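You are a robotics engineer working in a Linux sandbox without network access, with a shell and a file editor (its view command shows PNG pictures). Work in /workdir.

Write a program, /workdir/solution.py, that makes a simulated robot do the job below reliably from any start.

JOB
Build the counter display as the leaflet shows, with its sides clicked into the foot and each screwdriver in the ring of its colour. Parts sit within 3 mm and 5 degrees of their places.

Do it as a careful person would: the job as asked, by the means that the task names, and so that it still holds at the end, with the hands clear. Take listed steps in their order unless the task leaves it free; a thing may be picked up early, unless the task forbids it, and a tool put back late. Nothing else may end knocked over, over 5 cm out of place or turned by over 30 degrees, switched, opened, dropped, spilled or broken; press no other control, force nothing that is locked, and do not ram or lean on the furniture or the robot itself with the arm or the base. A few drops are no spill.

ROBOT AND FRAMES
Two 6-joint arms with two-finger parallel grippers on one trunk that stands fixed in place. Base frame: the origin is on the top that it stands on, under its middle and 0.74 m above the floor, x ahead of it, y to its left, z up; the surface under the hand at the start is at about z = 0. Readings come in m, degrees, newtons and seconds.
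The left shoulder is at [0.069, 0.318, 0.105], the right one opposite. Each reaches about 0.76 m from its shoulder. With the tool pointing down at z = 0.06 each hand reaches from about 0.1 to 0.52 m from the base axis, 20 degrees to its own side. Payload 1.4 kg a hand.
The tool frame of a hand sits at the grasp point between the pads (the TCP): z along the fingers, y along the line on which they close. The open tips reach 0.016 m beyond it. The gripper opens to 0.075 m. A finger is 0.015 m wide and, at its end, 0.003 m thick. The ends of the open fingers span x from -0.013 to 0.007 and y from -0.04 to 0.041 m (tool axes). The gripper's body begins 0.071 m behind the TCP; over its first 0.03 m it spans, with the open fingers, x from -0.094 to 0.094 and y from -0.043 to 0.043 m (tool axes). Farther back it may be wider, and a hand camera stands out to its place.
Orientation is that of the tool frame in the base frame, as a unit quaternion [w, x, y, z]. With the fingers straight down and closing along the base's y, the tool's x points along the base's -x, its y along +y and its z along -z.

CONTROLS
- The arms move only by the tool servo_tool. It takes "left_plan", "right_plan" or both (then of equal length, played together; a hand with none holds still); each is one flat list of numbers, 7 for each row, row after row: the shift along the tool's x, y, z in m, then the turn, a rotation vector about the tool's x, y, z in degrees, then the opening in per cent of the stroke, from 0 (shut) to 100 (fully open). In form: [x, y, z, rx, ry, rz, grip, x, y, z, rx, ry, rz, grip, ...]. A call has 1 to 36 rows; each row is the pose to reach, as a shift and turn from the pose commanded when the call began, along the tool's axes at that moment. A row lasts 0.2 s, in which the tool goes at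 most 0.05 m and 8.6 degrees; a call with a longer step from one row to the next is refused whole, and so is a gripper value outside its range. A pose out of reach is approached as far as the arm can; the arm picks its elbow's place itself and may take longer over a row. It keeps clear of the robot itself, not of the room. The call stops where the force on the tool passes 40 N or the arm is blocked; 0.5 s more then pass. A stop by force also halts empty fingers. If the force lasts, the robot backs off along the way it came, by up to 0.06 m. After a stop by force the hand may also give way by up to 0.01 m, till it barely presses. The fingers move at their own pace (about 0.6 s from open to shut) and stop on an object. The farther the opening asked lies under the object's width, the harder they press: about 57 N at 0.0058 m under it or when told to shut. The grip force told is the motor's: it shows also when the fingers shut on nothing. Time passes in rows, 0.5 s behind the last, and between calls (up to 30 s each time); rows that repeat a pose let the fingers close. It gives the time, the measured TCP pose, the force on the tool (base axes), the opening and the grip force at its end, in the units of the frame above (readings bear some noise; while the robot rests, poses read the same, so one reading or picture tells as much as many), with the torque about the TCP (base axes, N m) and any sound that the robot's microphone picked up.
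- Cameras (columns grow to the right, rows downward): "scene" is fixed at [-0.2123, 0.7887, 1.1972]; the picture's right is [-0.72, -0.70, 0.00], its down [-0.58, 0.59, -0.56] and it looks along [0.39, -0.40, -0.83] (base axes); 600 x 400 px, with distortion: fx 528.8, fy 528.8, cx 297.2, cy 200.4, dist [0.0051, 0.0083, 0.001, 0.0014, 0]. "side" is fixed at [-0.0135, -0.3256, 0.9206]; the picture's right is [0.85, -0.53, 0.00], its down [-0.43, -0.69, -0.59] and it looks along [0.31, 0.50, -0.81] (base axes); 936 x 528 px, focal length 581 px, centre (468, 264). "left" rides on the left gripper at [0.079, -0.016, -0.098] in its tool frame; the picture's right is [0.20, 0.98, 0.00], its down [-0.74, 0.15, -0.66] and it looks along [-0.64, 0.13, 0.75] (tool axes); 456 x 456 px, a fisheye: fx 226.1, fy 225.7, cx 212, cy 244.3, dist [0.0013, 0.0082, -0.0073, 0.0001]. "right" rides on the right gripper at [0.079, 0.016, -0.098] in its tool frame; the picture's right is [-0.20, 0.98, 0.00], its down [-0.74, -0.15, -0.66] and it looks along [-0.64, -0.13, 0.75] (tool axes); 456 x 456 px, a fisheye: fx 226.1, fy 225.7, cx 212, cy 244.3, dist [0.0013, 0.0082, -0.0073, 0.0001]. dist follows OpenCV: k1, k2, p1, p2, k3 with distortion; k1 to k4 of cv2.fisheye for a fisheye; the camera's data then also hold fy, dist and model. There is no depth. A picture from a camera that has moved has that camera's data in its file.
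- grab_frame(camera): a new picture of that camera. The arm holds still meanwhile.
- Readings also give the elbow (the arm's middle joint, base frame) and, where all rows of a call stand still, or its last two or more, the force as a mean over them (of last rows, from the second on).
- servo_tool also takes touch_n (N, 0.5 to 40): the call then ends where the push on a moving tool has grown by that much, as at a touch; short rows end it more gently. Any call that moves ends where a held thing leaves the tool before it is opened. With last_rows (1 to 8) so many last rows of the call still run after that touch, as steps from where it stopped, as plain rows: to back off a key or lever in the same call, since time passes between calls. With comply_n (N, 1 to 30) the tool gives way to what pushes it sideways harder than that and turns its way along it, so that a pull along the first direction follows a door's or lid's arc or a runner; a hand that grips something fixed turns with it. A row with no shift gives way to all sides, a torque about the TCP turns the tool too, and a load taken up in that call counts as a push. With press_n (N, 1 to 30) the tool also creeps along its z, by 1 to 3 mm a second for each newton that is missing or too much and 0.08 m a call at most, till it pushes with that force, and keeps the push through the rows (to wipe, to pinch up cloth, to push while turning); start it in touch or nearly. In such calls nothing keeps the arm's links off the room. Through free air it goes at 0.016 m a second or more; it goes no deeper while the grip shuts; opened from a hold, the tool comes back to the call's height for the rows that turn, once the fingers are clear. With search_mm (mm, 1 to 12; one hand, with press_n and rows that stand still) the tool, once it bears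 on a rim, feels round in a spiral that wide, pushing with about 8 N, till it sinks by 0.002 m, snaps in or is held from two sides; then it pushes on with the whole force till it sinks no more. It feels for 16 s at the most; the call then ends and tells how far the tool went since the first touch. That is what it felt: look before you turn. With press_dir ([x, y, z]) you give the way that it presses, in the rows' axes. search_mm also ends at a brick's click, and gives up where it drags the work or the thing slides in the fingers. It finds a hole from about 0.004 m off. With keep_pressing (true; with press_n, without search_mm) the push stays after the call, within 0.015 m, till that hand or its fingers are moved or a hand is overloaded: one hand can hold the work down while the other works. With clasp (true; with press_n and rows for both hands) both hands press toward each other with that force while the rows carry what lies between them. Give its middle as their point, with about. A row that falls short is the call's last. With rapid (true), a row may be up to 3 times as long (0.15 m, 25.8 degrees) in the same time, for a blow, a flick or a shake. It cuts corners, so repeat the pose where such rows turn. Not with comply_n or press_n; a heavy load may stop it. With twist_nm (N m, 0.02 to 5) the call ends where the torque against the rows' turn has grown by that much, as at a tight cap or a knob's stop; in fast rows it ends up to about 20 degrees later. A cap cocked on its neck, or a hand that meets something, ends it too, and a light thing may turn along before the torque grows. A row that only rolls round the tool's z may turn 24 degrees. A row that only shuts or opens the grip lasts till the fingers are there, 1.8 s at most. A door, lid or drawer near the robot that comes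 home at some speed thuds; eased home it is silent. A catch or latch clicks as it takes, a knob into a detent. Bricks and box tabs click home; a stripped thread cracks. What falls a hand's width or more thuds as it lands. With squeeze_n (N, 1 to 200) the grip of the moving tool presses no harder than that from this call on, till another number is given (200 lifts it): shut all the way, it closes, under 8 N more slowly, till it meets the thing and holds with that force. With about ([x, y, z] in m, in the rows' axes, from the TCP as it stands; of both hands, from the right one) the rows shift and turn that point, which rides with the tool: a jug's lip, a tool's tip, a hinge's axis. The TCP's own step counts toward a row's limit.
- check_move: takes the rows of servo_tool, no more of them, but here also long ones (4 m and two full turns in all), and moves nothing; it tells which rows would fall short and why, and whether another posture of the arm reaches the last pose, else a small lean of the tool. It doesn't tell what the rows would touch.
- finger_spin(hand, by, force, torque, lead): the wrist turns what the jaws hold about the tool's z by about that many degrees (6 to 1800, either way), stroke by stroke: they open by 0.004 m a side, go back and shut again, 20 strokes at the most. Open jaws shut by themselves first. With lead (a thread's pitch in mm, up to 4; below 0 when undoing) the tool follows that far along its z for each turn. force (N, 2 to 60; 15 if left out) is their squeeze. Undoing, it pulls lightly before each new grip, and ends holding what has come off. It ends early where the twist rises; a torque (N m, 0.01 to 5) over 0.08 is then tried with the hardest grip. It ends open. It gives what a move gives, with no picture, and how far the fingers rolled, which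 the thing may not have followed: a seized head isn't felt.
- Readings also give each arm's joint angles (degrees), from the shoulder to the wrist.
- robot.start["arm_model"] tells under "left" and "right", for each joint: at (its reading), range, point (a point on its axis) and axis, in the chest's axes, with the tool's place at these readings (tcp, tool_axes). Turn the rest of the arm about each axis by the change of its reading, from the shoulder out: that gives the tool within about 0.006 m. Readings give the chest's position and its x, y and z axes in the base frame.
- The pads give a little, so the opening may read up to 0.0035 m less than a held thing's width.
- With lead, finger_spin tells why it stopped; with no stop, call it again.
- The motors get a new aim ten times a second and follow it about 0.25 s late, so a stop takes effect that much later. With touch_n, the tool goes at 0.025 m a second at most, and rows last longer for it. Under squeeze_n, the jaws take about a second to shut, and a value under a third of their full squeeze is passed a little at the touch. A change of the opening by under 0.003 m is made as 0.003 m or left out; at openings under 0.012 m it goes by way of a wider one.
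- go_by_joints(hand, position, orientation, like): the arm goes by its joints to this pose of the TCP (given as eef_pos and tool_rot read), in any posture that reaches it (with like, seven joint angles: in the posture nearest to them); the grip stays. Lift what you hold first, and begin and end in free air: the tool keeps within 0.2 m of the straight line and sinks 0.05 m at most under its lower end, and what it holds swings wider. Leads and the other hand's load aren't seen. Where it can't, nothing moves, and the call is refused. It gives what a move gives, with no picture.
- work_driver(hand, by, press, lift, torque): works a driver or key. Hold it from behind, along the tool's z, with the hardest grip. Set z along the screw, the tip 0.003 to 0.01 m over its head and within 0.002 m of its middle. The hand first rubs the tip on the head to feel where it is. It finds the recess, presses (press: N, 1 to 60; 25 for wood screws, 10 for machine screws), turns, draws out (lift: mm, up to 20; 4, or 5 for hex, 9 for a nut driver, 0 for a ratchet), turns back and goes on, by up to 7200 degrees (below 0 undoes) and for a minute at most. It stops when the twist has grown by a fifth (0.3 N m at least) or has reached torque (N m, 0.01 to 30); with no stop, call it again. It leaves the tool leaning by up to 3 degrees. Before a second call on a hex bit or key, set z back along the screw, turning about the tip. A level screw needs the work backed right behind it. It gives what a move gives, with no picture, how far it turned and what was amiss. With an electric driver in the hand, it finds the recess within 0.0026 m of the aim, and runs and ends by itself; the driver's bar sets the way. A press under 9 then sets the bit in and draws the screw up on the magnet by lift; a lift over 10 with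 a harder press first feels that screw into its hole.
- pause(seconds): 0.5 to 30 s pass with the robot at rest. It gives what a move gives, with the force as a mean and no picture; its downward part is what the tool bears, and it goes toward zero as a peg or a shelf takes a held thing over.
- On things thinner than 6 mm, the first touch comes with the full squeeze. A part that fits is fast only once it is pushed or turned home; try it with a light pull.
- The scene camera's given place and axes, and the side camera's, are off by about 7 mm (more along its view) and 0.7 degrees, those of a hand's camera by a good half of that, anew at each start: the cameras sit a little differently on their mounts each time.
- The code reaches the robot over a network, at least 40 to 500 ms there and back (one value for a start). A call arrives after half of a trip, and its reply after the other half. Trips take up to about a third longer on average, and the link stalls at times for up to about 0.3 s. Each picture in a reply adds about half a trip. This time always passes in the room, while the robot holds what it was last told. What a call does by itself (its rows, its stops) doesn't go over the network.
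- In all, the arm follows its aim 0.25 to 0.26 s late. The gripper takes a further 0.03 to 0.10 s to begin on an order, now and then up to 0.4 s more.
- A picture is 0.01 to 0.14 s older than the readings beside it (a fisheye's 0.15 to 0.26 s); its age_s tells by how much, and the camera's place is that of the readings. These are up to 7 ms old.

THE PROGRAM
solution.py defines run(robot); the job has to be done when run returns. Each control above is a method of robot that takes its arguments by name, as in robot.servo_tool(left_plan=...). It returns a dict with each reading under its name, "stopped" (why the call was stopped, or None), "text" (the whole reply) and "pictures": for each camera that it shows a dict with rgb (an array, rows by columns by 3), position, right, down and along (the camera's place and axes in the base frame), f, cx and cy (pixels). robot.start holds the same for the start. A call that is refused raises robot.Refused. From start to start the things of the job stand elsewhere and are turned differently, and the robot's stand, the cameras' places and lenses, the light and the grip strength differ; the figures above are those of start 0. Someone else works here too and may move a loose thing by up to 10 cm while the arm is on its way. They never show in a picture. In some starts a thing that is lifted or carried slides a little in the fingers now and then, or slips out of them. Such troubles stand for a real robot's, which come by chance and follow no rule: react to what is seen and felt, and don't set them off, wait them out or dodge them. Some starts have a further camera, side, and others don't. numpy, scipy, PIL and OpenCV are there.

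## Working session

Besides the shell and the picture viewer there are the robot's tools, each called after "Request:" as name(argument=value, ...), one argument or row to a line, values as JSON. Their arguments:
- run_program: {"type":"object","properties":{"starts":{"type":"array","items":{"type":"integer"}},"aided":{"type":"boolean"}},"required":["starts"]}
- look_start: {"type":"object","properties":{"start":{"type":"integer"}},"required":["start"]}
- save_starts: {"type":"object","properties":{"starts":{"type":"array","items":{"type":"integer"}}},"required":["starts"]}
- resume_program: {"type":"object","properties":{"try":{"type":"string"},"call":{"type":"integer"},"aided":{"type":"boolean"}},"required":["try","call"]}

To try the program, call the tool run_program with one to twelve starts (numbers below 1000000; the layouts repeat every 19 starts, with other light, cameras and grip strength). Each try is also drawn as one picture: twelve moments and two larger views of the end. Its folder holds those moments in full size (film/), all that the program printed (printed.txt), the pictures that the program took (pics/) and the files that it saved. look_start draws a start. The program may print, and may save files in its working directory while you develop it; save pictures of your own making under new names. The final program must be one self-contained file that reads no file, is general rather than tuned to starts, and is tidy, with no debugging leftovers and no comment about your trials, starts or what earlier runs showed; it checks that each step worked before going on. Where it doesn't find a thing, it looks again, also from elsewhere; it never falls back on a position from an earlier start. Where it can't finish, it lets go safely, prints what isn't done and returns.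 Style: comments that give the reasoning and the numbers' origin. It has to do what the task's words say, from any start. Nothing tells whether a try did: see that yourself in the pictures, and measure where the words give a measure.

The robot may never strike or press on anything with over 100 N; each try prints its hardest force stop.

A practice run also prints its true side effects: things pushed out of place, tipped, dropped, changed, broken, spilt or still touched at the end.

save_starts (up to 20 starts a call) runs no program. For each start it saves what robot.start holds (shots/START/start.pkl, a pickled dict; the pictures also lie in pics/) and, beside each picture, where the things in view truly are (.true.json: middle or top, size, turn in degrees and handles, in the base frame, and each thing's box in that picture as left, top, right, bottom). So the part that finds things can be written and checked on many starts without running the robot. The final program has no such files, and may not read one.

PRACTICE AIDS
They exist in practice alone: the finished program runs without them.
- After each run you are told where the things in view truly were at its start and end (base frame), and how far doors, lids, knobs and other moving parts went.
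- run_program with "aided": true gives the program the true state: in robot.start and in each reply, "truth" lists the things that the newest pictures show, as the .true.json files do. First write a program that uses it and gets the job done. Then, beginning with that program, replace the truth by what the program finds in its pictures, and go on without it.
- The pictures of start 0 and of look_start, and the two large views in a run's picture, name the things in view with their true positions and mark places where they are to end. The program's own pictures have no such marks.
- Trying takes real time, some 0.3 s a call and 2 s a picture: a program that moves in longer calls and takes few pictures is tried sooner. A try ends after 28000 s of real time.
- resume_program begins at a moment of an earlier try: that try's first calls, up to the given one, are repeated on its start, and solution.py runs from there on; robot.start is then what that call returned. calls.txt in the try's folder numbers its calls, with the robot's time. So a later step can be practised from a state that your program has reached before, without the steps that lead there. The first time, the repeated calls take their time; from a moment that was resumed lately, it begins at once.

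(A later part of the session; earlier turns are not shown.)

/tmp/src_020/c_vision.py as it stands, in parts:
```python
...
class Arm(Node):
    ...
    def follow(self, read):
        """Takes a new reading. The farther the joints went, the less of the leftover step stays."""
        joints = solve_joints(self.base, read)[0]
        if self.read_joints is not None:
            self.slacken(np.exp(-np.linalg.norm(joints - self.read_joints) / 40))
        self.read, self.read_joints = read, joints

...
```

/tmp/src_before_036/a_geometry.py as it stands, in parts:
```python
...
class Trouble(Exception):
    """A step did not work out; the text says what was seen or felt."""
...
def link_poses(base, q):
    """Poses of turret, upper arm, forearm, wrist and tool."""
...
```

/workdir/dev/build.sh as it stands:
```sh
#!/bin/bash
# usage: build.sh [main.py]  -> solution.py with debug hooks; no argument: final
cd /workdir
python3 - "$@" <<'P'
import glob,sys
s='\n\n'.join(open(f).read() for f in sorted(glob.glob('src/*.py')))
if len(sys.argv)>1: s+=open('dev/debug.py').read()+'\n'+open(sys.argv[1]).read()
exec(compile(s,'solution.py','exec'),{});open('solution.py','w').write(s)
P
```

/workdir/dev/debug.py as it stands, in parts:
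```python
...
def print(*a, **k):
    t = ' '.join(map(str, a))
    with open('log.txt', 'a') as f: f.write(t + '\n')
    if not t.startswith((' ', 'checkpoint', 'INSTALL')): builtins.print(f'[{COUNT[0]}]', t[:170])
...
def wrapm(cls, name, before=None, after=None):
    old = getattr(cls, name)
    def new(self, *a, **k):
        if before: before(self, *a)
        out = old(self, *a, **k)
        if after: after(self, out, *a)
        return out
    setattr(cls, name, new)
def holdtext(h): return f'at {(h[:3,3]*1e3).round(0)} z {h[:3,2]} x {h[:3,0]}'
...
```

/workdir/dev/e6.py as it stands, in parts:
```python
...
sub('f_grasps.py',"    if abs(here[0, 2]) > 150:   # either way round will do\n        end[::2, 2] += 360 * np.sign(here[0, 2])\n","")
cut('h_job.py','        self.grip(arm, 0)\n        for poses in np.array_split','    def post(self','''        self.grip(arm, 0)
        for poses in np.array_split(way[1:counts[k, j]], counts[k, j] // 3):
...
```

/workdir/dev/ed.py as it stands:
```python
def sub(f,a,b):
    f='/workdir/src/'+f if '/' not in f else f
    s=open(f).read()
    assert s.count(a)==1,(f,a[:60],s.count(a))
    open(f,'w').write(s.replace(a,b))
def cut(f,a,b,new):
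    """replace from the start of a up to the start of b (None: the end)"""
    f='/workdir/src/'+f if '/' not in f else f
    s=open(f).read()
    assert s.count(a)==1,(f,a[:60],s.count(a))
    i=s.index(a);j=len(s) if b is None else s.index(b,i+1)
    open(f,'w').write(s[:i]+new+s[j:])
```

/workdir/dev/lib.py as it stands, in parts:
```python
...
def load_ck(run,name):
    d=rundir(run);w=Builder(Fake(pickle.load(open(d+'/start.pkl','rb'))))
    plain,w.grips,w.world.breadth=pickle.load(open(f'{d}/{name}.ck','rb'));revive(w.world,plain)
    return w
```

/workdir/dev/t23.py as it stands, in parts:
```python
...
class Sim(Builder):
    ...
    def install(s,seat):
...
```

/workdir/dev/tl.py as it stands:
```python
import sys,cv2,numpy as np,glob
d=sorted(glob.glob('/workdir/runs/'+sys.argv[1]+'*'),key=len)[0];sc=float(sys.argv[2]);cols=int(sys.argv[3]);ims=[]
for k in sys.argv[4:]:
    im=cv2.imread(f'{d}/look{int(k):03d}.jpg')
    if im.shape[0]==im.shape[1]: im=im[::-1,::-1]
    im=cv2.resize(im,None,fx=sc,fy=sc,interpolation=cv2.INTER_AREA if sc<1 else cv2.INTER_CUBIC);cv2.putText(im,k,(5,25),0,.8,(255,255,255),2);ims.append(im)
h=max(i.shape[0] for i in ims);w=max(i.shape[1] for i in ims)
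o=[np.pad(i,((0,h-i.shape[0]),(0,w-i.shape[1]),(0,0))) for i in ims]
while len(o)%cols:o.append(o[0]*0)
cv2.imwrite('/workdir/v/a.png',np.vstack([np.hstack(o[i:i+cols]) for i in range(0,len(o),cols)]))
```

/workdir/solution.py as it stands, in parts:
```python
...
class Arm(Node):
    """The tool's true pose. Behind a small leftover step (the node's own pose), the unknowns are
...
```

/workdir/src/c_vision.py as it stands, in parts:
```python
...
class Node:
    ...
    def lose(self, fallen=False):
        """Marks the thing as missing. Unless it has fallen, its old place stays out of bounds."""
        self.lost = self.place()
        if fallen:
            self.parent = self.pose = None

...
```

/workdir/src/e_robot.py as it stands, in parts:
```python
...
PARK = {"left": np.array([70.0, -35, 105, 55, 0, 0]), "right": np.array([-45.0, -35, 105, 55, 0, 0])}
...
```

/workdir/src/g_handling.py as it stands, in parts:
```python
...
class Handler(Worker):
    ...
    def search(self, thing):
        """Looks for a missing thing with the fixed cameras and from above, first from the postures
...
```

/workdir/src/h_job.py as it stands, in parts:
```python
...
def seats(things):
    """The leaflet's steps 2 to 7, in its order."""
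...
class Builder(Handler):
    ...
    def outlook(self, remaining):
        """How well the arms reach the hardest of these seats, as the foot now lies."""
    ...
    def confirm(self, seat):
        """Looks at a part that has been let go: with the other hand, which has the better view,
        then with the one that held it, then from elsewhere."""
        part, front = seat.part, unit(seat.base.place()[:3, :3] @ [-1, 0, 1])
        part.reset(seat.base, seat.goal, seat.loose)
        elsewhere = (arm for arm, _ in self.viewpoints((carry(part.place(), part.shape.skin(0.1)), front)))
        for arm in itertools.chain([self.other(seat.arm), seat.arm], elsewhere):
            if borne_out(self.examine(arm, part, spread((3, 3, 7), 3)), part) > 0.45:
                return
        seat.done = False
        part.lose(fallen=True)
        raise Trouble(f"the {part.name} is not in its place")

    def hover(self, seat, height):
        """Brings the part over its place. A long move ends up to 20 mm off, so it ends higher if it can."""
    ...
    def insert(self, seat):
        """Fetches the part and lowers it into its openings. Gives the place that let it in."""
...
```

```bash
cd /workdir; cat dev/lib.py dev/t9.py | head -80; ls runs | grep -E "^03[0-2]"; ls runs/032_start50 | grep ck
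```

```text
import time,glob,pickle,json,sys,os
src=''.join(open(f).read()+'\n\n' for f in sorted(glob.glob('/workdir/src/*.py')))
open('/tmp/sol_all.py','w').write(src)
exec(compile(src,'/tmp/sol_all.py','exec'))
np.set_printoptions(precision=2,suppress=True,linewidth=170)
def start(s): return pickle.load(open(f'/workdir/shots/{s}/start.pkl','rb'))
def truth(s):
    out=[]
    for k in (s,(s+19)%38):
        for f in sorted(glob.glob(f'/workdir/shots/{k}/pics/*.true.json')):
            if k!=s and False: continue
            for t in json.load(open(f))['things']:
                if not any(o['name']==t['name'] and np.abs(np.subtract(o['centre'],t['centre'])).max()<.02 for o in out): out.append(t)
        break
    return out
def true_poses(tr):
    P={};sides=[]
    for t in tr:
        n=t['name'];c=np.array(t['centre']);y=t['yaw']
        if n=='display foot': P['foot']=shift(c[0],c[1],0)@turn(2,y+90)
        elif n.endswith('rail'): P[n]=shift(c[0],c[1],c[2]-.007)@turn(2,y+90)
        elif n=='slotted panel rest': P['rest']=shift(c[0],c[1],0)@turn(2,y+90)
        elif n=='display sign': P['sign']=shift(c[0],c[1],c[2]-.055)@turn(2,y+90)
        elif n=='stepped display side': sides.append(shift(c[0],c[1],c[2]-.076)@turn(2,y+90))
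        elif n.endswith('screwdriver') and n.split()[0]+' driver' in DRIVERS and t['size'][2] in (.096,.2):
            st='stubby' in n
            # tip heading = yaw-90
            P[n.split()[0]+' driver']=shift(c[0],c[1],.0125)@turn(2,y-90)@turn(1,-90)@shift(z=-.008 if st else 0)
    sides.sort(key=lambda p:-p[1,3])
    for n,p in zip(('first side','second side'),sides): P[n]=p
    return P
def draw(picture,sights,scale=2,gamma=.8):
    im=(255*(picture.data['rgb']/255.)**gamma).astype('uint8')[...,::-1]
    im=cv2.resize(im,None,fx=scale,fy=scale,interpolation=cv2.INTER_CUBIC)
    eye=picture.camera.place()
    for s in sights:
        px,_=s.project(eye)
        ok=np.ones(len(px),bool)
        if hasattr(s,'found'): ok=(np.abs(((s.found-px)*s.normals).sum(1))<1.2)&(s.clear>.2)
        for p,o in zip(px,ok):
            q=((p+.5)*scale-.5).round().astype(int)
            if 0<=q[0]<im.shape[1] and 0<=q[1]<im.shape[0]: im[q[1],q[0]]=(0,255,0) if o else (0,0,255); 
            if scale>=2 and 0<=q[0]<im.shape[1]-1 and 0<=q[1]<im.shape[0]-1: im[q[1]:q[1]+2,q[0]:q[0]+2]=im[q[1],q[0]]
    return im
def tile(ims,cols,out):
    h=max(i.shape[0] for i in ims);w=max(i.shape[1] for i in ims)
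    o=[np.pad(i,((0,h-i.shape[0]),(0,w-i.shape[1]),(0,0))) for i in ims]
    while len(o)%cols:o.append(o[0]*0)
    cv2.imwrite(out,np.vstack([np.hstack(o[i:i+cols]) for i in range(0,len(o),cols)]))
def truth(s):
    out=[]
    for k in (s%19,s%19+19):
        for f in sorted(glob.glob(f'/workdir/shots/{k}/pics/*.true.json')):
            for t in json.load(open(f))['things']:
                if not any(o['name']==t['name'] and np.abs(np.subtract(o['centre'],t['centre'])).max()<.03 for o in out): out.append(t)
    return out
def revive(world, plain):
    world.restore(([{k: (world.nodes[v[1]] if isinstance(v, tuple) and v[0] == 'node' else v) for k, v in d.items()} for d in plain[0]], plain[1].astype(float)))
def mmdeg(T): return to_step(T) * [1e3, 1e3, 1e3, 57.3, 57.3, 57.3]
class Fake:
    def __init__(s,st): s.start=st
def rundir(run): return sorted(glob.glob('/workdir/runs/'+run+'*'),key=len)[0]
def load_look(run,k,w=None):
    d=rundir(run);s0=int(d.split('start')[1].split('_')[0])%38
    w=w or Builder(Fake(pickle.load(open(d+'/start.pkl','rb')) if os.path.exists(d+'/start.pkl') else start(s0)))
    name,data,plain=pickle.load(open(f'{d}/look{k:03d}.pkl','rb'));revive(w.world,plain)
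    pic=Picture(w.world.cameras[name],data);pic.balance(pic.camera.place())
    return w,name,pic
def _follow(self, read):
    self.read = read; self.read_joints = solve_joints(self.base, read)[0]; self.aim = read
Arm.follow = _follow
def load_ck(run,name):
    d=rundir(run);w=Builder(Fake(pickle.load(open(d+'/start.pkl','rb'))))
    plain,w.grips,w.world.breadth=pickle.load(open(f'{d}/{name}.ck','rb'));revive(w.world,plain)
    return w
from lib import *
def truth_world(s):
    st=start(s);w=Handler(Fake(st));P=true_poses(truth(s))
    if 'rest' not in P: P['rest']=P['second side']@inverse(IN_REST['second side'])
    if heading(P['foot'][:3,0])>150 or heading(P['foot'][:3,0])<-150: P['foot']=P['foot']@turn(2,180)
030_start11
030_start13
030_start15
030_start21
030_start24
030_start27
030_start31
030_start37
031_start14
032_start16
032_start17
032_start19
032_start20
032_start22
032_start25
032_start26
032_start28
032_start29
032_start42
032_start43
032_start50
blue.ck
blue_above.ck
blue_in.ck
first.ck
first_above.ck
first_in.ck
foot.ck
front.ck
second.ck
second_above.ck
second_in.ck
sign.ck
sign_above.ck
sign_in.ck
three.ck
three_above.ck
three_in.ck
two.ck
two_above.ck
two_in.ck
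yellow.ck
yellow_above.ck
yellow_in.ck
```

```bash
cd /workdir/dev; cat > t70.py <<'E'
from t23 import *
def _sim(run):
    w=load_ck(run,'foot');w.__class__=Sim;w.out='';w.tr=0;t0=time.time()
    for k,a in w.arms.items(): a.follow(link_poses(a.base,PARK[k])[-1])
    w.out+='ol %.2f'%w.outlook(w.seats)
    for seat in seats(w.things): w.install(seat)
    print(run,w.out,'route %.0fs all %.0fs'%(w.tr,time.time()-t0),flush=True)
for r in sys.argv[1:]: _sim(r)
E
(timeout 560 python3 t70.py 032_start50 030_start31 030_start27 032_start17 032_start22 032_start28 032_start29 030_start37 032_start16 032_start19 > /tmp/o1.txt 2>&1 &) ; timeout 560 python3 t70.py 030_start11 030_start13 030_start15 030_start21 030_start24 031_start14 032_start20 032_start25 032_start26 032_start42 032_start43; sleep 5; cat /tmp/o1.txt
```

```text
030_start11 ol 1.00 fir:r1.0(25,a14,e22) sec:r1.0(28,a9,e24) thr:l1.0(24,a12,e9) two:r1.0(30,a51,e19) sig:r>l1.0(24,a29,e31) yel:r1.0(32,a22,e32) blu:l0.7(29,a0,e20) red:l0.7(28,a1,e30) ora:l1.0(21,a1,e25) gre:l~1.0(22,a15,e24) route 9s all 66s
030_start13 ol 1.00 fir:l1.0(27,a10,e22) sec:l1.0(28,a10,e28) thr:l1.0(28,a34,e6) two:l1.0(43,a54,e12) sig:l>r1.0(22,a14,e29) yel:l~0.8(25,a13,e24) blu:l~0.7(24,a8,e41) red:l0.8(26,a8,e36) ora:l_l1.0(21,a2,e13) gre:l0.9(21,a6,e29) route 4s all 62s
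030_start15 ol 0.60 fir:l1.0(24,a16,e23) sec:l1.0(29,a9,e28) thr:l0.6(29,a32,e6) two:l1.0(27,a55,e8) sig:l>r1.0(22,a11,e29) yel:l0.9(25,a25,e36) blu:l0.7(25,a3,e45) red:l0.6(26,a2,e32) ora:l_l1.0(24,a7,e19) gre:l0.7(22,a5,e26) route 7s all 66s
030_start21 ol 0.82 fir:l1.0(26,a15,e21) sec:l1.0(27,a12,e25) thr:l0.8(31,a30,e7) two:l1.0(30,a55,e13) sig:l>r1.0(26,a27,e29) yel:l0.5(21,a2,e32) blu:l0.4(26,a7,e39) red:l0.4(28,a8,e25) ora:l_l0.9(28,a25,e21) gre:l_l1.0(23,a4,e23) route 4s all 66s
030_start24 ol 1.00 fir:l1.0(27,a12,e22) sec:r1.0(29,a19,e25) thr:l1.0(27,a34,e8) two:l1.0(27,a48,e2) sig:r1.0(25,a26,e26) yel:l~0.6(24,a9,e20) blu:l0.6(33,a21,e29) red:l~0.8(25,a8,e32) ora:l1.0(24,a5,e28) gre:l1.0(25,a10,e13) route 4s all 54s
031_start14 ol 1.00 fir:l1.0(25,a13,e21) sec:r1.0(28,a10,e25) thr:r1.0(22,a11,e8) two:l1.0(28,a45,e10) sig:r>l>r0.8(20,a4,e11) yel:l0.4(29,a2,e33) blu:l~0.5(31,a39,e33) red:l0.6(24,a7,e43) ora:l1.0(21,a10,e24) gre:l1.0(24,a15,e19) route 4s all 56s
032_start20 ol 1.00 fir:l1.0(25,a14,e22) sec:l1.0(30,a9,e30) thr:l1.0(32,a44,e8) two:l0.9(32,a44,e23) sig:l>r1.0(26,a24,e23) yel:l~0.6(24,a12,e45) blu:l0.5(29,a3,e42) red:l0.6(28,a7,e31) ora:l_l1.0(20,a3,e17) gre:l1.0(25,a10,e21) route 3s all 52s
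032_start25 ol 0.80 fir:l1.0(27,a9,e21) sec:l1.0(28,a10,e28) thr:l_l0.8(29,a30,e4) two:l1.0(26,a34,e12) sig:l>r1.0(19,a11,e13) yel:l0.4(36,a24,e28) blu:l0.6(25,a0,e28) red:l0.7(31,a3,e39) ora:l_l1.0(19,a1,e19) gre:l1.0(24,a1,e15) route 3s all 58s
032_start26 ol 1.00 fir:r1.0(30,a9,e28) sec:r1.0(26,a13,e28) thr:l1.0(23,a15,e10) two:r1.0(31,a39,e19) sig:r>l1.0(22,a5,e12) yel:r~1.0(26,a12,e23) blu:l0.5(31,a11,e34) red:l~0.9(28,a13,e30) ora:l0.8(22,a5,e35) gre:l1.0(21,a14,e16) route 6s all 63s
032_start50 ol 1.00 fir:l1.0(23,a12,e22) sec:l1.0(27,a12,e27) thr:l1.0(24,a16,e5) two:l1.0(29,a43,e11) sig:l>r1.0(21,a13,e29) yel:l~0.6(27,a3,e24) blu:l_l1.0(25,a2,e41) red:l0.4(24,a3,e37) ora:l0.8(22,a7,e17) gre:l0.9(21,a3,e26) route 5s all 63s
030_start31 ol 1.00 fir:l1.0(26,a11,e22) sec:l1.0(29,a10,e30) thr:l1.0(26,a13,e3) two:l1.0(31,a46,e2) sig:l>r1.0(22,a16,e29) yel:l0.4(25,a3,e23) blu:l_l1.0(25,a7,e28) red:l_l1.0(26,a4,e31) ora:l0.8(23,a3,e14) gre:l0.9(22,a19,e25) route 5s all 69s
030_start27 ol 0.78 fir:l1.0(26,a11,e21) sec:l1.0(28,a10,e27) thr:l0.8(27,a30,e9) two:l1.0(26,a34,e11) sig:l>r1.0(21,a16,e30) yel:l0.2(37,a26,e27) blu:l0.5(24,a7,e30) red:l0.3(30,a3,e36) ora:l_l0.9(30,a23,e22) gre:l_l1.0(22,a0,e11) route 5s all 78s
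032_start17 ol 1.00 fir:l1.0(26,a14,e21) sec:r1.0(28,a10,e26) thr:l1.0(25,a12,e10) two:r_l0.8(33,a33,e11) sig:r>l>r1.0(26,a27,e30) yel:l~0.7(27,a15,e27) blu:l0.6(29,a9,e20) red:l~1.0(34,a34,e36) ora:l~1.0(20,a0,e16) gre:l1.0(22,a1,e16) route 4s all 67s
032_start22 ol 1.00 fir:l1.0(27,a10,e20) sec:r1.0(28,a10,e25) thr:l0.9(26,a31,e9) two:l1.0(27,a50,e2) sig:r>l>r0.9(23,a30,e28) yel:l0.6(24,a7,e31) blu:l0.6(35,a19,e26) red:l0.7(23,a8,e28) ora:l1.0(22,a9,e32) gre:l1.0(25,a0,e21) route 3s all 54s
032_start28 ol 1.00 fir:r1.0(26,a11,e19) sec:r1.0(28,a9,e24) thr:l1.0(22,a10,e8) two:r1.0(29,a42,e18) sig:r>l1.0(27,a27,e32) yel:l_l1.0(24,a8,e37) blu:l0.6(28,a21,e31) red:l0.6(29,a9,e23) ora:l~1.0(20,a6,e22) gre:l1.0(22,a12,e27) route 10s all 60s
032_start29 ol 1.00 fir:l1.0(26,a11,e22) sec:r1.0(28,a8,e28) thr:l0.4(29,a50,e4) two:l1.0(38,a50,e22) sig:r1.0(25,a6,e9) yel:l0.6(25,a4,e25) blu:l0.3(27,a7,e23) red:l_l1.0(25,a5,e41) ora:l0.3(20,a19,e27) gre:l1.0(26,a2,e25) route 16s all 96s
030_start37 ol 0.96 fir:r1.0(25,a18,e32) sec:r1.0(28,a10,e31) thr:r1.0(22,a21,e8) two:r_l1.0(37,a35,e31) sig:r0.6(27,a30,e32) yel:r0.8(28,a3,e32) blu:l~0.5(31,a22,e28) red:l0.6(34,a9,e36) ora:l~_l1.0(22,a3,e33) gre:l_l1.0(22,a12,e20) route 9s all 69s
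```

```bash
cd /workdir; cat dev/x0.py; dev/build.sh dev/x0.py; tail -5 solution.py
```

```text
wrapm(Builder, 'drag', None, lambda s, o, arm, pose, hold: print('     drag', mmdeg(inverse(pose) @ arm.place() @ inverse(hold)).round(1), round(s.friction, 1), force(arm)))
wrapm(Builder, 'outlook', None, lambda s, o, *a: print(' OUTLOOK', round(o, 2)))
wrapm(Builder, 'set_foot', None, lambda s, o: checkpoint(s, 'foot'))
```

Request:
run_program(
  starts=[50],
)

```text
start 50: the program ran to its end; ended at 1130 s after 518 calls; force stops 0; side effects: none; picture: runs/037_start50/film.png
truly, at the start (base frame, m): display foot middle [0.336, 0.272, 0.013], turned -82.0 degrees; display sign middle [0.243, -0.081, 0.06], turned 0.0 degrees; green stubby screwdriver middle [0.13, 0.425, 0.013], turned -23.0 degrees; orange stubby screwdriver middle [0.193, 0.544, 0.013], turned 19.0 degrees; two-hole rail middle [0.202, 0.238, 0.007], turned -89.0 degrees; red screwdriver middle [0.376, 0.531, 0.013], turned 89.0 degrees; blue screwdriver middle [0.393, 0.589, 0.013], turned 85.0 degrees; yellow screwdriver middle [0.405, 0.468, 0.013], turned 95.0 degrees; three-hole rail middle [0.471, 0.24, 0.007], turned -89.0 degrees; stepped display side middle [0.203, 0.059, 0.101], turned -90.0 degrees; stepped display side middle [0.203, -0.011, 0.101], turned -90.0 degrees; clear model cover middle [0.425, -0.27, 0.012], turned -90.0 degrees; toothed ratchet wheel middle [0.275, -0.26, 0.025], turned -90.0 degrees; wide bronze bush middle [0.27, -0.35, 0.005], turned -90.0 degrees; yellow selector cam middle [0.265, -0.173, 0.029], turned -20.0 degrees; display leaflet middle [0.616, 0.215, 0.133], turned -89.0 degrees
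truly, at the end (base frame, m): display foot middle [0.336, 0.272, 0.013], turned -82.0 degrees; display sign middle [0.386, 0.278, 0.216], turned -82.0 degrees; green stubby screwdriver middle [0.294, 0.304, 0.098], turned -122.0 degrees; orange stubby screwdriver middle [0.304, 0.229, 0.098], turned -74.0 degrees; two-hole rail middle [0.298, 0.267, 0.081], turned -82.0 degrees; red screwdriver middle [0.34, 0.345, 0.136], turned -120.0 degrees; blue screwdriver middle [0.349, 0.273, 0.136], turned -126.0 degrees; yellow screwdriver middle [0.358, 0.202, 0.136], turned -144.0 degrees; three-hole rail middle [0.348, 0.274, 0.129], turned -82.0 degrees; stepped display side middle [0.321, 0.381, 0.102], turned -83.0 degrees; stepped display side middle [0.35, 0.163, 0.102], turned -82.0 degrees; ratchet model base middle [0.325, -0.52, 0.037], turned -90.0 degrees; wide bronze bush middle [0.27, -0.35, 0.005], turned -90.0 degrees; toothed ratchet wheel middle [0.275, -0.26, 0.025], turned -90.0 degrees; green model pawl middle [0.317, -0.723, 0.011], turned -82.0 degrees; clear model cover middle [0.425, -0.27, 0.012], turned -90.0 degrees
truly, parts that move: brown mailer right inner wall turns from 90 (shut) to 0 (open) degrees: -0 at the start, -0 to -0 on the way, -0 at the end
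[79] new: the yellow driver is not where it was
[170] The display is built.
```

```bash
cd /workdir; grep -v "^  look\|bear\|     in hand\|checkpoint\|seen" runs/037_start50/log.txt | cut -c1-130 | tail -75
```

```text
INSTALL two-hole rail t 322.0 call 148
 PICK two-hole rail left at [ 0. 15. 23.] z [-0.    0.09 -1.  ] x [-0.    1.    0.09]
   clamp w 0.0391 [ 0.6  0.  -0.9  0.  -0.2 -0. ]
     confirm [-0.  -0.   0.  -0.1 -0.   0.1] rot [ 0.  -0.3  0. ]
 DONE two-hole rail [-0. -0.  0. -0. -0.  0.] rot [ 0. -0. -0.]
INSTALL sign t 392.9 call 183
 PICK sign left at [ 0. 30. 78.] z [ 0.   -0.5  -0.87] x [-0.    0.87 -0.5 ]
     found rest 1.31 [241.  -8.  -0.]
   clamp w 0.0044 [-1.1  0.  -1.3  0.  -0.4 -0. ]
 MEET [-29. -24. 113.   6.  47.  59.] at [  0. -90.  78.] z [ 0.    0.98 -0.17] x [-0.   -0.17 -0.98]
   clamp w 0.0044 [ 0.2 -0.  -0.9 -0.  -0.  -0. ]
     found orange 1.54 [193. 543.  12.]
     confirm [ 0.2 -0.1 -0.6  0.2 -0.1 -0.6] rot [-0.  -0.5  0. ]
 DONE sign [-0.  -0.1  0.  -0.  -0.1  0. ] rot [0. 0. 0.]
INSTALL yellow driver t 515.6 call 245
 PICK yellow driver left at [12.  3. 59.] z [-0.92 -0.21 -0.34] x [-0.33 -0.08  0.94]
     found yellow 1.72 [406. 473.  13.]
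new: the yellow driver is not where it was
INSTALL yellow driver t 541.4 call 255
 SEARCH yellow driver
     found yellow 1.35 [504. 496.  12.]
     found yellow 1.35 [504. 496.  12.]
     found yellow 1.75 [503. 496.  12.]
 PICK yellow driver left at [ 7.  0. 58.] z [-0.94  0.   -0.34] x [-0.34  0.    0.94]
     found yellow 1.68 [504. 496.  13.]
     found yellow 1.58 [506. 497.  13.]
   clamp w 0.0277 [-0.7  0.   0.3  0.  -0.2  0. ]
 LAY yellow driver [0.45 0.41 0.01]
     found yellow 1.52 [448. 411.  13.]
 PICK yellow driver left at [ 7.  0. 58.] z [-0.94  0.   -0.34] x [ 0.34 -0.   -0.94]
   clamp w 0.0279 [ 0.1  0.   0.6  0.  -0.1 -0. ]
     refit yellow driver 0.89
     confirm [ 3.5  1.1 -0.6] rot [-2.6  0.5  2.3]
 DONE yellow driver [ 3.5  1.1 -0.6] rot [-2.6  0.5  2.3]
INSTALL blue driver t 683.8 call 322
 PICK blue driver left at [ 7.  0. 58.] z [-0.94  0.   -0.34] x [-0.34  0.    0.94]
     found blue 1.72 [394. 596.  13.]
     found blue 1.7 [393. 596.  13.]
   clamp w 0.0279 [ 0.1  0.  -0.8  0.  -0.1  0. ]
 LAY blue driver [0.36 0.59 0.01]
     found blue 1.65 [362. 593.  13.]
 PICK blue driver left at [ 7.  0. 58.] z [-0.94  0.   -0.34] x [ 0.34 -0.   -0.94]
   clamp w 0.0279 [ 0.3  0.  -0.9  0.   0.3  0. ]
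     confirm [ 2.   1.3 -1.4] rot [-1.3  0.2  9.5]
 DONE blue driver [ 2.   1.3 -1.4] rot [-1.3  0.2  9.5]
INSTALL red driver t 824.3 call 386
 PICK red driver left at [ 7.  0. 59.] z [-0.89  0.   -0.45] x [-0.45  0.    0.89]
     found red 1.64 [374. 540.  12.]
     found red 1.51 [374. 540.  13.]
   clamp w 0.0277 [-1.5  0.  -1.2  0.  -0.2  0. ]
     confirm [ 2.7  2.  -1.3] rot [-1.7 -0.3 -6.6]
 DONE red driver [ 2.7  2.  -1.3] rot [-1.7 -0.3 -6.6]
INSTALL orange driver t 916.3 call 428
 PICK orange driver left at [ 7.  0. 34.] z [-0.94  0.   -0.34] x [ 0.34 -0.   -0.94]
     found orange 1.7 [191. 544.  13.]
   clamp w 0.0277 [-0.5  0.  -1.7  0.  -0.2 -0. ]
     confirm [ 0.7 -0.8 -0. ] rot [ 1.1 -0.1 -1.3]
 DONE orange driver [ 0.7 -0.8 -0. ] rot [ 1.1 -0.1 -1.3]
INSTALL green driver t 992.2 call 464
 PICK green driver left at [ 7.  0. 35.] z [-0.89  0.   -0.45] x [ 0.45 -0.   -0.89]
   clamp w 0.0277 [ 1.4  0.   0.6  0.   0.1 -0. ]
     refit green driver 0.64
     refit green driver 0.59
     refit green driver 0.52
     confirm [ 0.3 -2.3 -0.7] rot [ 2.  -0.3 -2.3]
 DONE green driver [ 0.3 -2.3 -0.7] rot [ 2.  -0.3 -2.3]
 REVIEW
     found foot 1.04 [333. 280.  -0.]
 FOOT MOVED
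INSTALL green driver t 1113.7 call 513
     refit green driver 0.39
     refit green driver 0.61
     confirm [ 0.5 -1.9  1. ] rot [-0.   0.6 -2.6]
 DONE green driver [ 0.5 -1.9  1. ] rot [-0.   0.6 -2.6]
The display is built.
```

View /workdir/runs/037_start50/film.png

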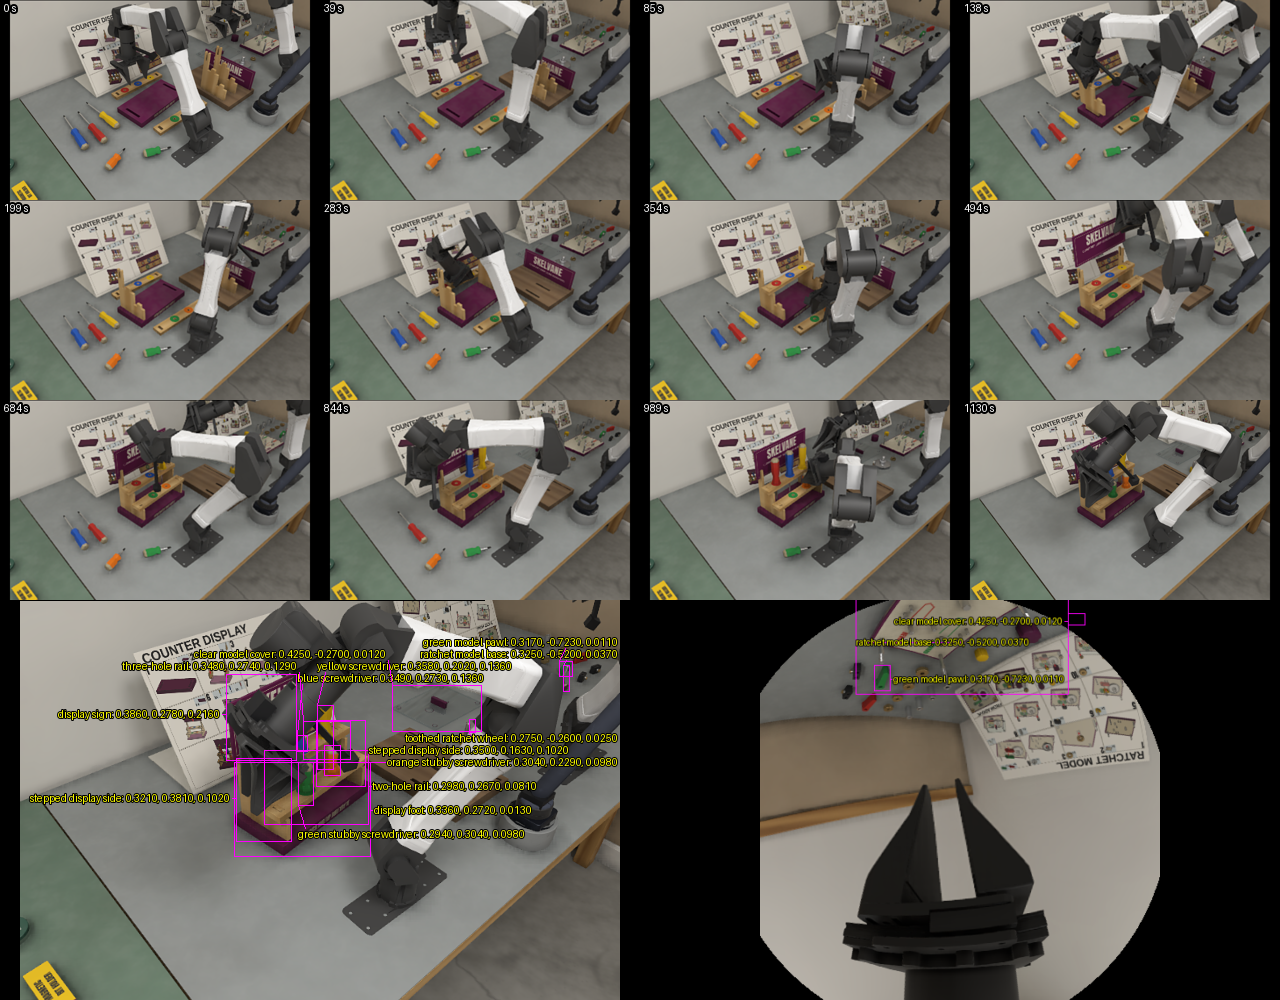

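```bash
cd /workdir; tail -32 runs/037_start50/log.txt | cut -c1-250; python3 dev/tl.py 037_start50 0.7 3 164 165 166 167 168 169
```

```text
  look 159 right c500 t1072 [ 0. -0. -0. -0. -0. -0.] leaflet:0.25/21 foot:0.61/28 sign:0.87/61 first:0.80/65 second:0.89/72 three:0.79/108 two:0.86/206 yellow:0.91/58 blue:0.89/49 red:0.71/52 orange:0.62/51 green:0.59/48
     refit green driver 0.59
  look 160 right c500 t1072 [ 0. -0. -0. -0. -0. -0.] leaflet:0.25/21 foot:0.61/28 sign:0.87/61 first:0.80/65 second:0.89/72 three:0.79/108 two:0.85/206 yellow:0.91/58 blue:0.89/49 red:0.71/52 orange:0.62/51 green:0.59/48
     in hand w 0.0277 [ 1.2  0.2  0.9  1.3 -0.2  0.6]
     seen [ 1.1 -1.  35.3] rot [-0.3  0.7 -1.2]
     bear (np.float64(0.0),) [ 1.  -1.  23.3] rot [-0.2 -0.3 -0.3] F [-0.6  1.7 -0.1]
     bear (1.2,) [ 0.4  1.6 -0.3] rot [-0.2 -0.8  0.3] F [-0.4  0.4  1.4]
checkpoint green_in call 502 time 1078.1
  look 161 right c505 t1081 [ 0.1 -0.1 -0.1  0.  -0.   0. ] leaflet:0.30/21 foot:0.65/28 sign:0.76/74 first:0.64/76 second:0.91/72 three:0.75/102 two:0.87/196 yellow:0.92/59 blue:0.84/50 red:0.61/61 orange:0.58/51 green:0.54/52
     refit green driver 0.52
  look 162 right c505 t1081 [ 0.   0.  -0.1  0.  -0.  -0. ] leaflet:0.30/21 foot:0.63/28 sign:0.76/74 first:0.64/76 second:0.91/72 three:0.75/102 two:0.87/196 yellow:0.90/59 blue:0.82/50 red:0.60/61 orange:0.58/51 green:0.52/52
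     confirm [ 0.3 -2.3 -0.7] rot [ 2.  -0.3 -2.3]
 DONE green driver [ 0.3 -2.3 -0.7] rot [ 2.  -0.3 -2.3]
checkpoint green call 505 time 1081.3
 REVIEW
  look 163 right c509 t1097 [ 1.2 -0.6 -0.9  0.  -0.1  0. ] leaflet:0.22/28 yellow:0.43/51 green:0.36/18 foot:0.60/103 rest:1.00/27 sign:0.79/80 first:0.58/46 second:0.85/74 three:0.82/160 two:0.79/150 blue:0.77/54 red:0.69/50 orange:0.53/18
     found foot 1.04 [333. 280.  -0.]
 FOOT MOVED
  look 164 right c509 t1097 [ 0.1 -0.1  0.  -0.   0.  -0. ] leaflet:0.22/28 green:0.36/18 foot:0.61/103 rest:1.00/27 sign:0.79/80 first:0.60/44 second:0.85/73 three:0.82/160 two:0.79/150 yellow:0.46/51 blue:0.77/54 red:0.68/50 orange:0.53/18
  look 165 left c513 t1114 [-1.6  0.5  0.1 -0.5  0.1 -0.4] yellow:0.21/23 green:0.37/8 foot:0.71/39 rest:1.00/58 leaflet:0.56/48 sign:0.98/132 first:0.71/19 second:0.89/48 three:0.87/139 two:0.89/124 blue:0.69/25
INSTALL green driver t 1113.7 call 513
  look 166 right c514 t1114 [ 0.  0. -0. -0.  0.  0.] 
  look 167 left c515 t1114 [ 0. -0.  0.  0. -0.  0.] yellow:0.19/23 green:0.37/8 foot:0.71/39 rest:1.00/58 leaflet:0.56/48 sign:0.98/132 first:0.76/19 second:0.92/48 three:0.89/139 two:0.90/124 blue:0.64/24
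     refit green driver 0.39
  look 168 left c515 t1114 [ 0. -0.  0. -0. -0.  0.] yellow:0.16/23 green:0.37/8 foot:0.71/39 rest:1.00/58 leaflet:0.56/48 sign:0.98/132 first:0.76/19 second:0.92/48 three:0.89/139 two:0.89/124 blue:0.65/24
  look 169 left c517 t1124 [ 0.4  0.5 -0.1  0.1 -0.3  0.3] leaflet:0.21/10 orange:0.37/14 foot:0.78/73 sign:1.00/8 first:0.97/43 three:0.71/81 two:0.90/148 blue:0.96/53 red:0.70/25 green:0.59/48
     refit green driver 0.61
  look 170 left c517 t1124 [ 0.  0.  0.  0. -0.  0.] leaflet:0.21/10 orange:0.37/14 foot:0.78/73 sign:1.00/8 first:0.97/43 three:0.71/81 two:0.90/148 blue:0.96/53 red:0.73/25 green:0.58/48
     confirm [ 0.5 -1.9  1. ] rot [-0.   0.6 -2.6]
 DONE green driver [ 0.5 -1.9  1. ] rot [-0.   0.6 -2.6]
checkpoint green call 517 time 1124.4
The display is built.
```

View /workdir/v/a.png

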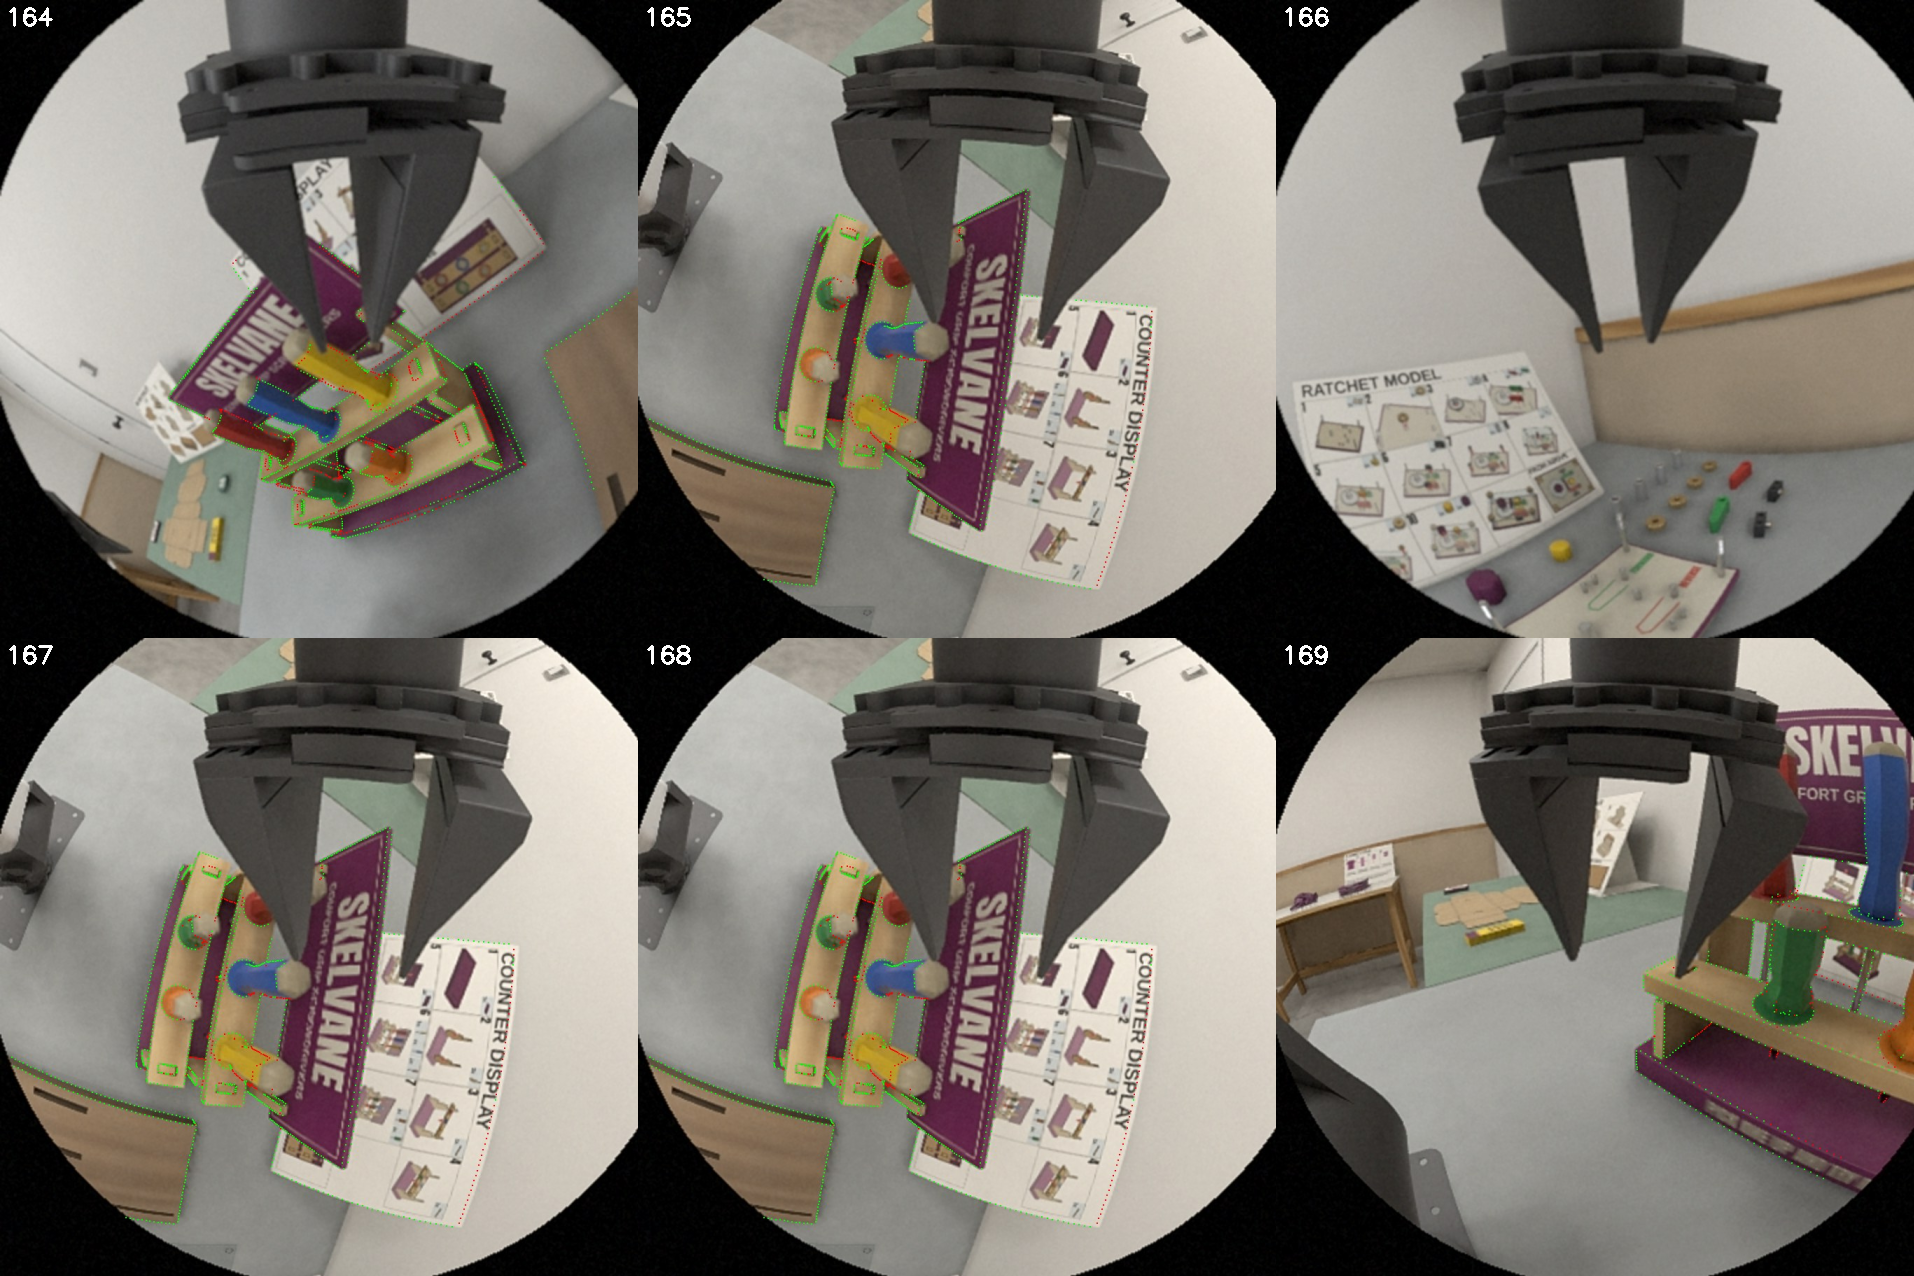

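```bash
cd /workdir; cat > /tmp/e1.py <<'E'
import sys; sys.path.insert(0,'/workdir/dev')
from ed import *
sub('h_job.py','''        seat.done = False
        part.lose(fallen=True)
        raise Trouble(f"the {part.name} is not in its place")
''','''        seat.done = False
        part.lose()
        self.search(part)   # if it is nowhere else, the next attempt looks at its place again
        raise Trouble(f"the {part.name} is not in its place")
''')
E
python3 /tmp/e1.py; sed -i 's/^    setattr(cls, name, new)/    new.__name__ = name; setattr(cls, name, new)/' dev/debug.py; dev/build.sh dev/x0.py
```

```text
(no output)
```

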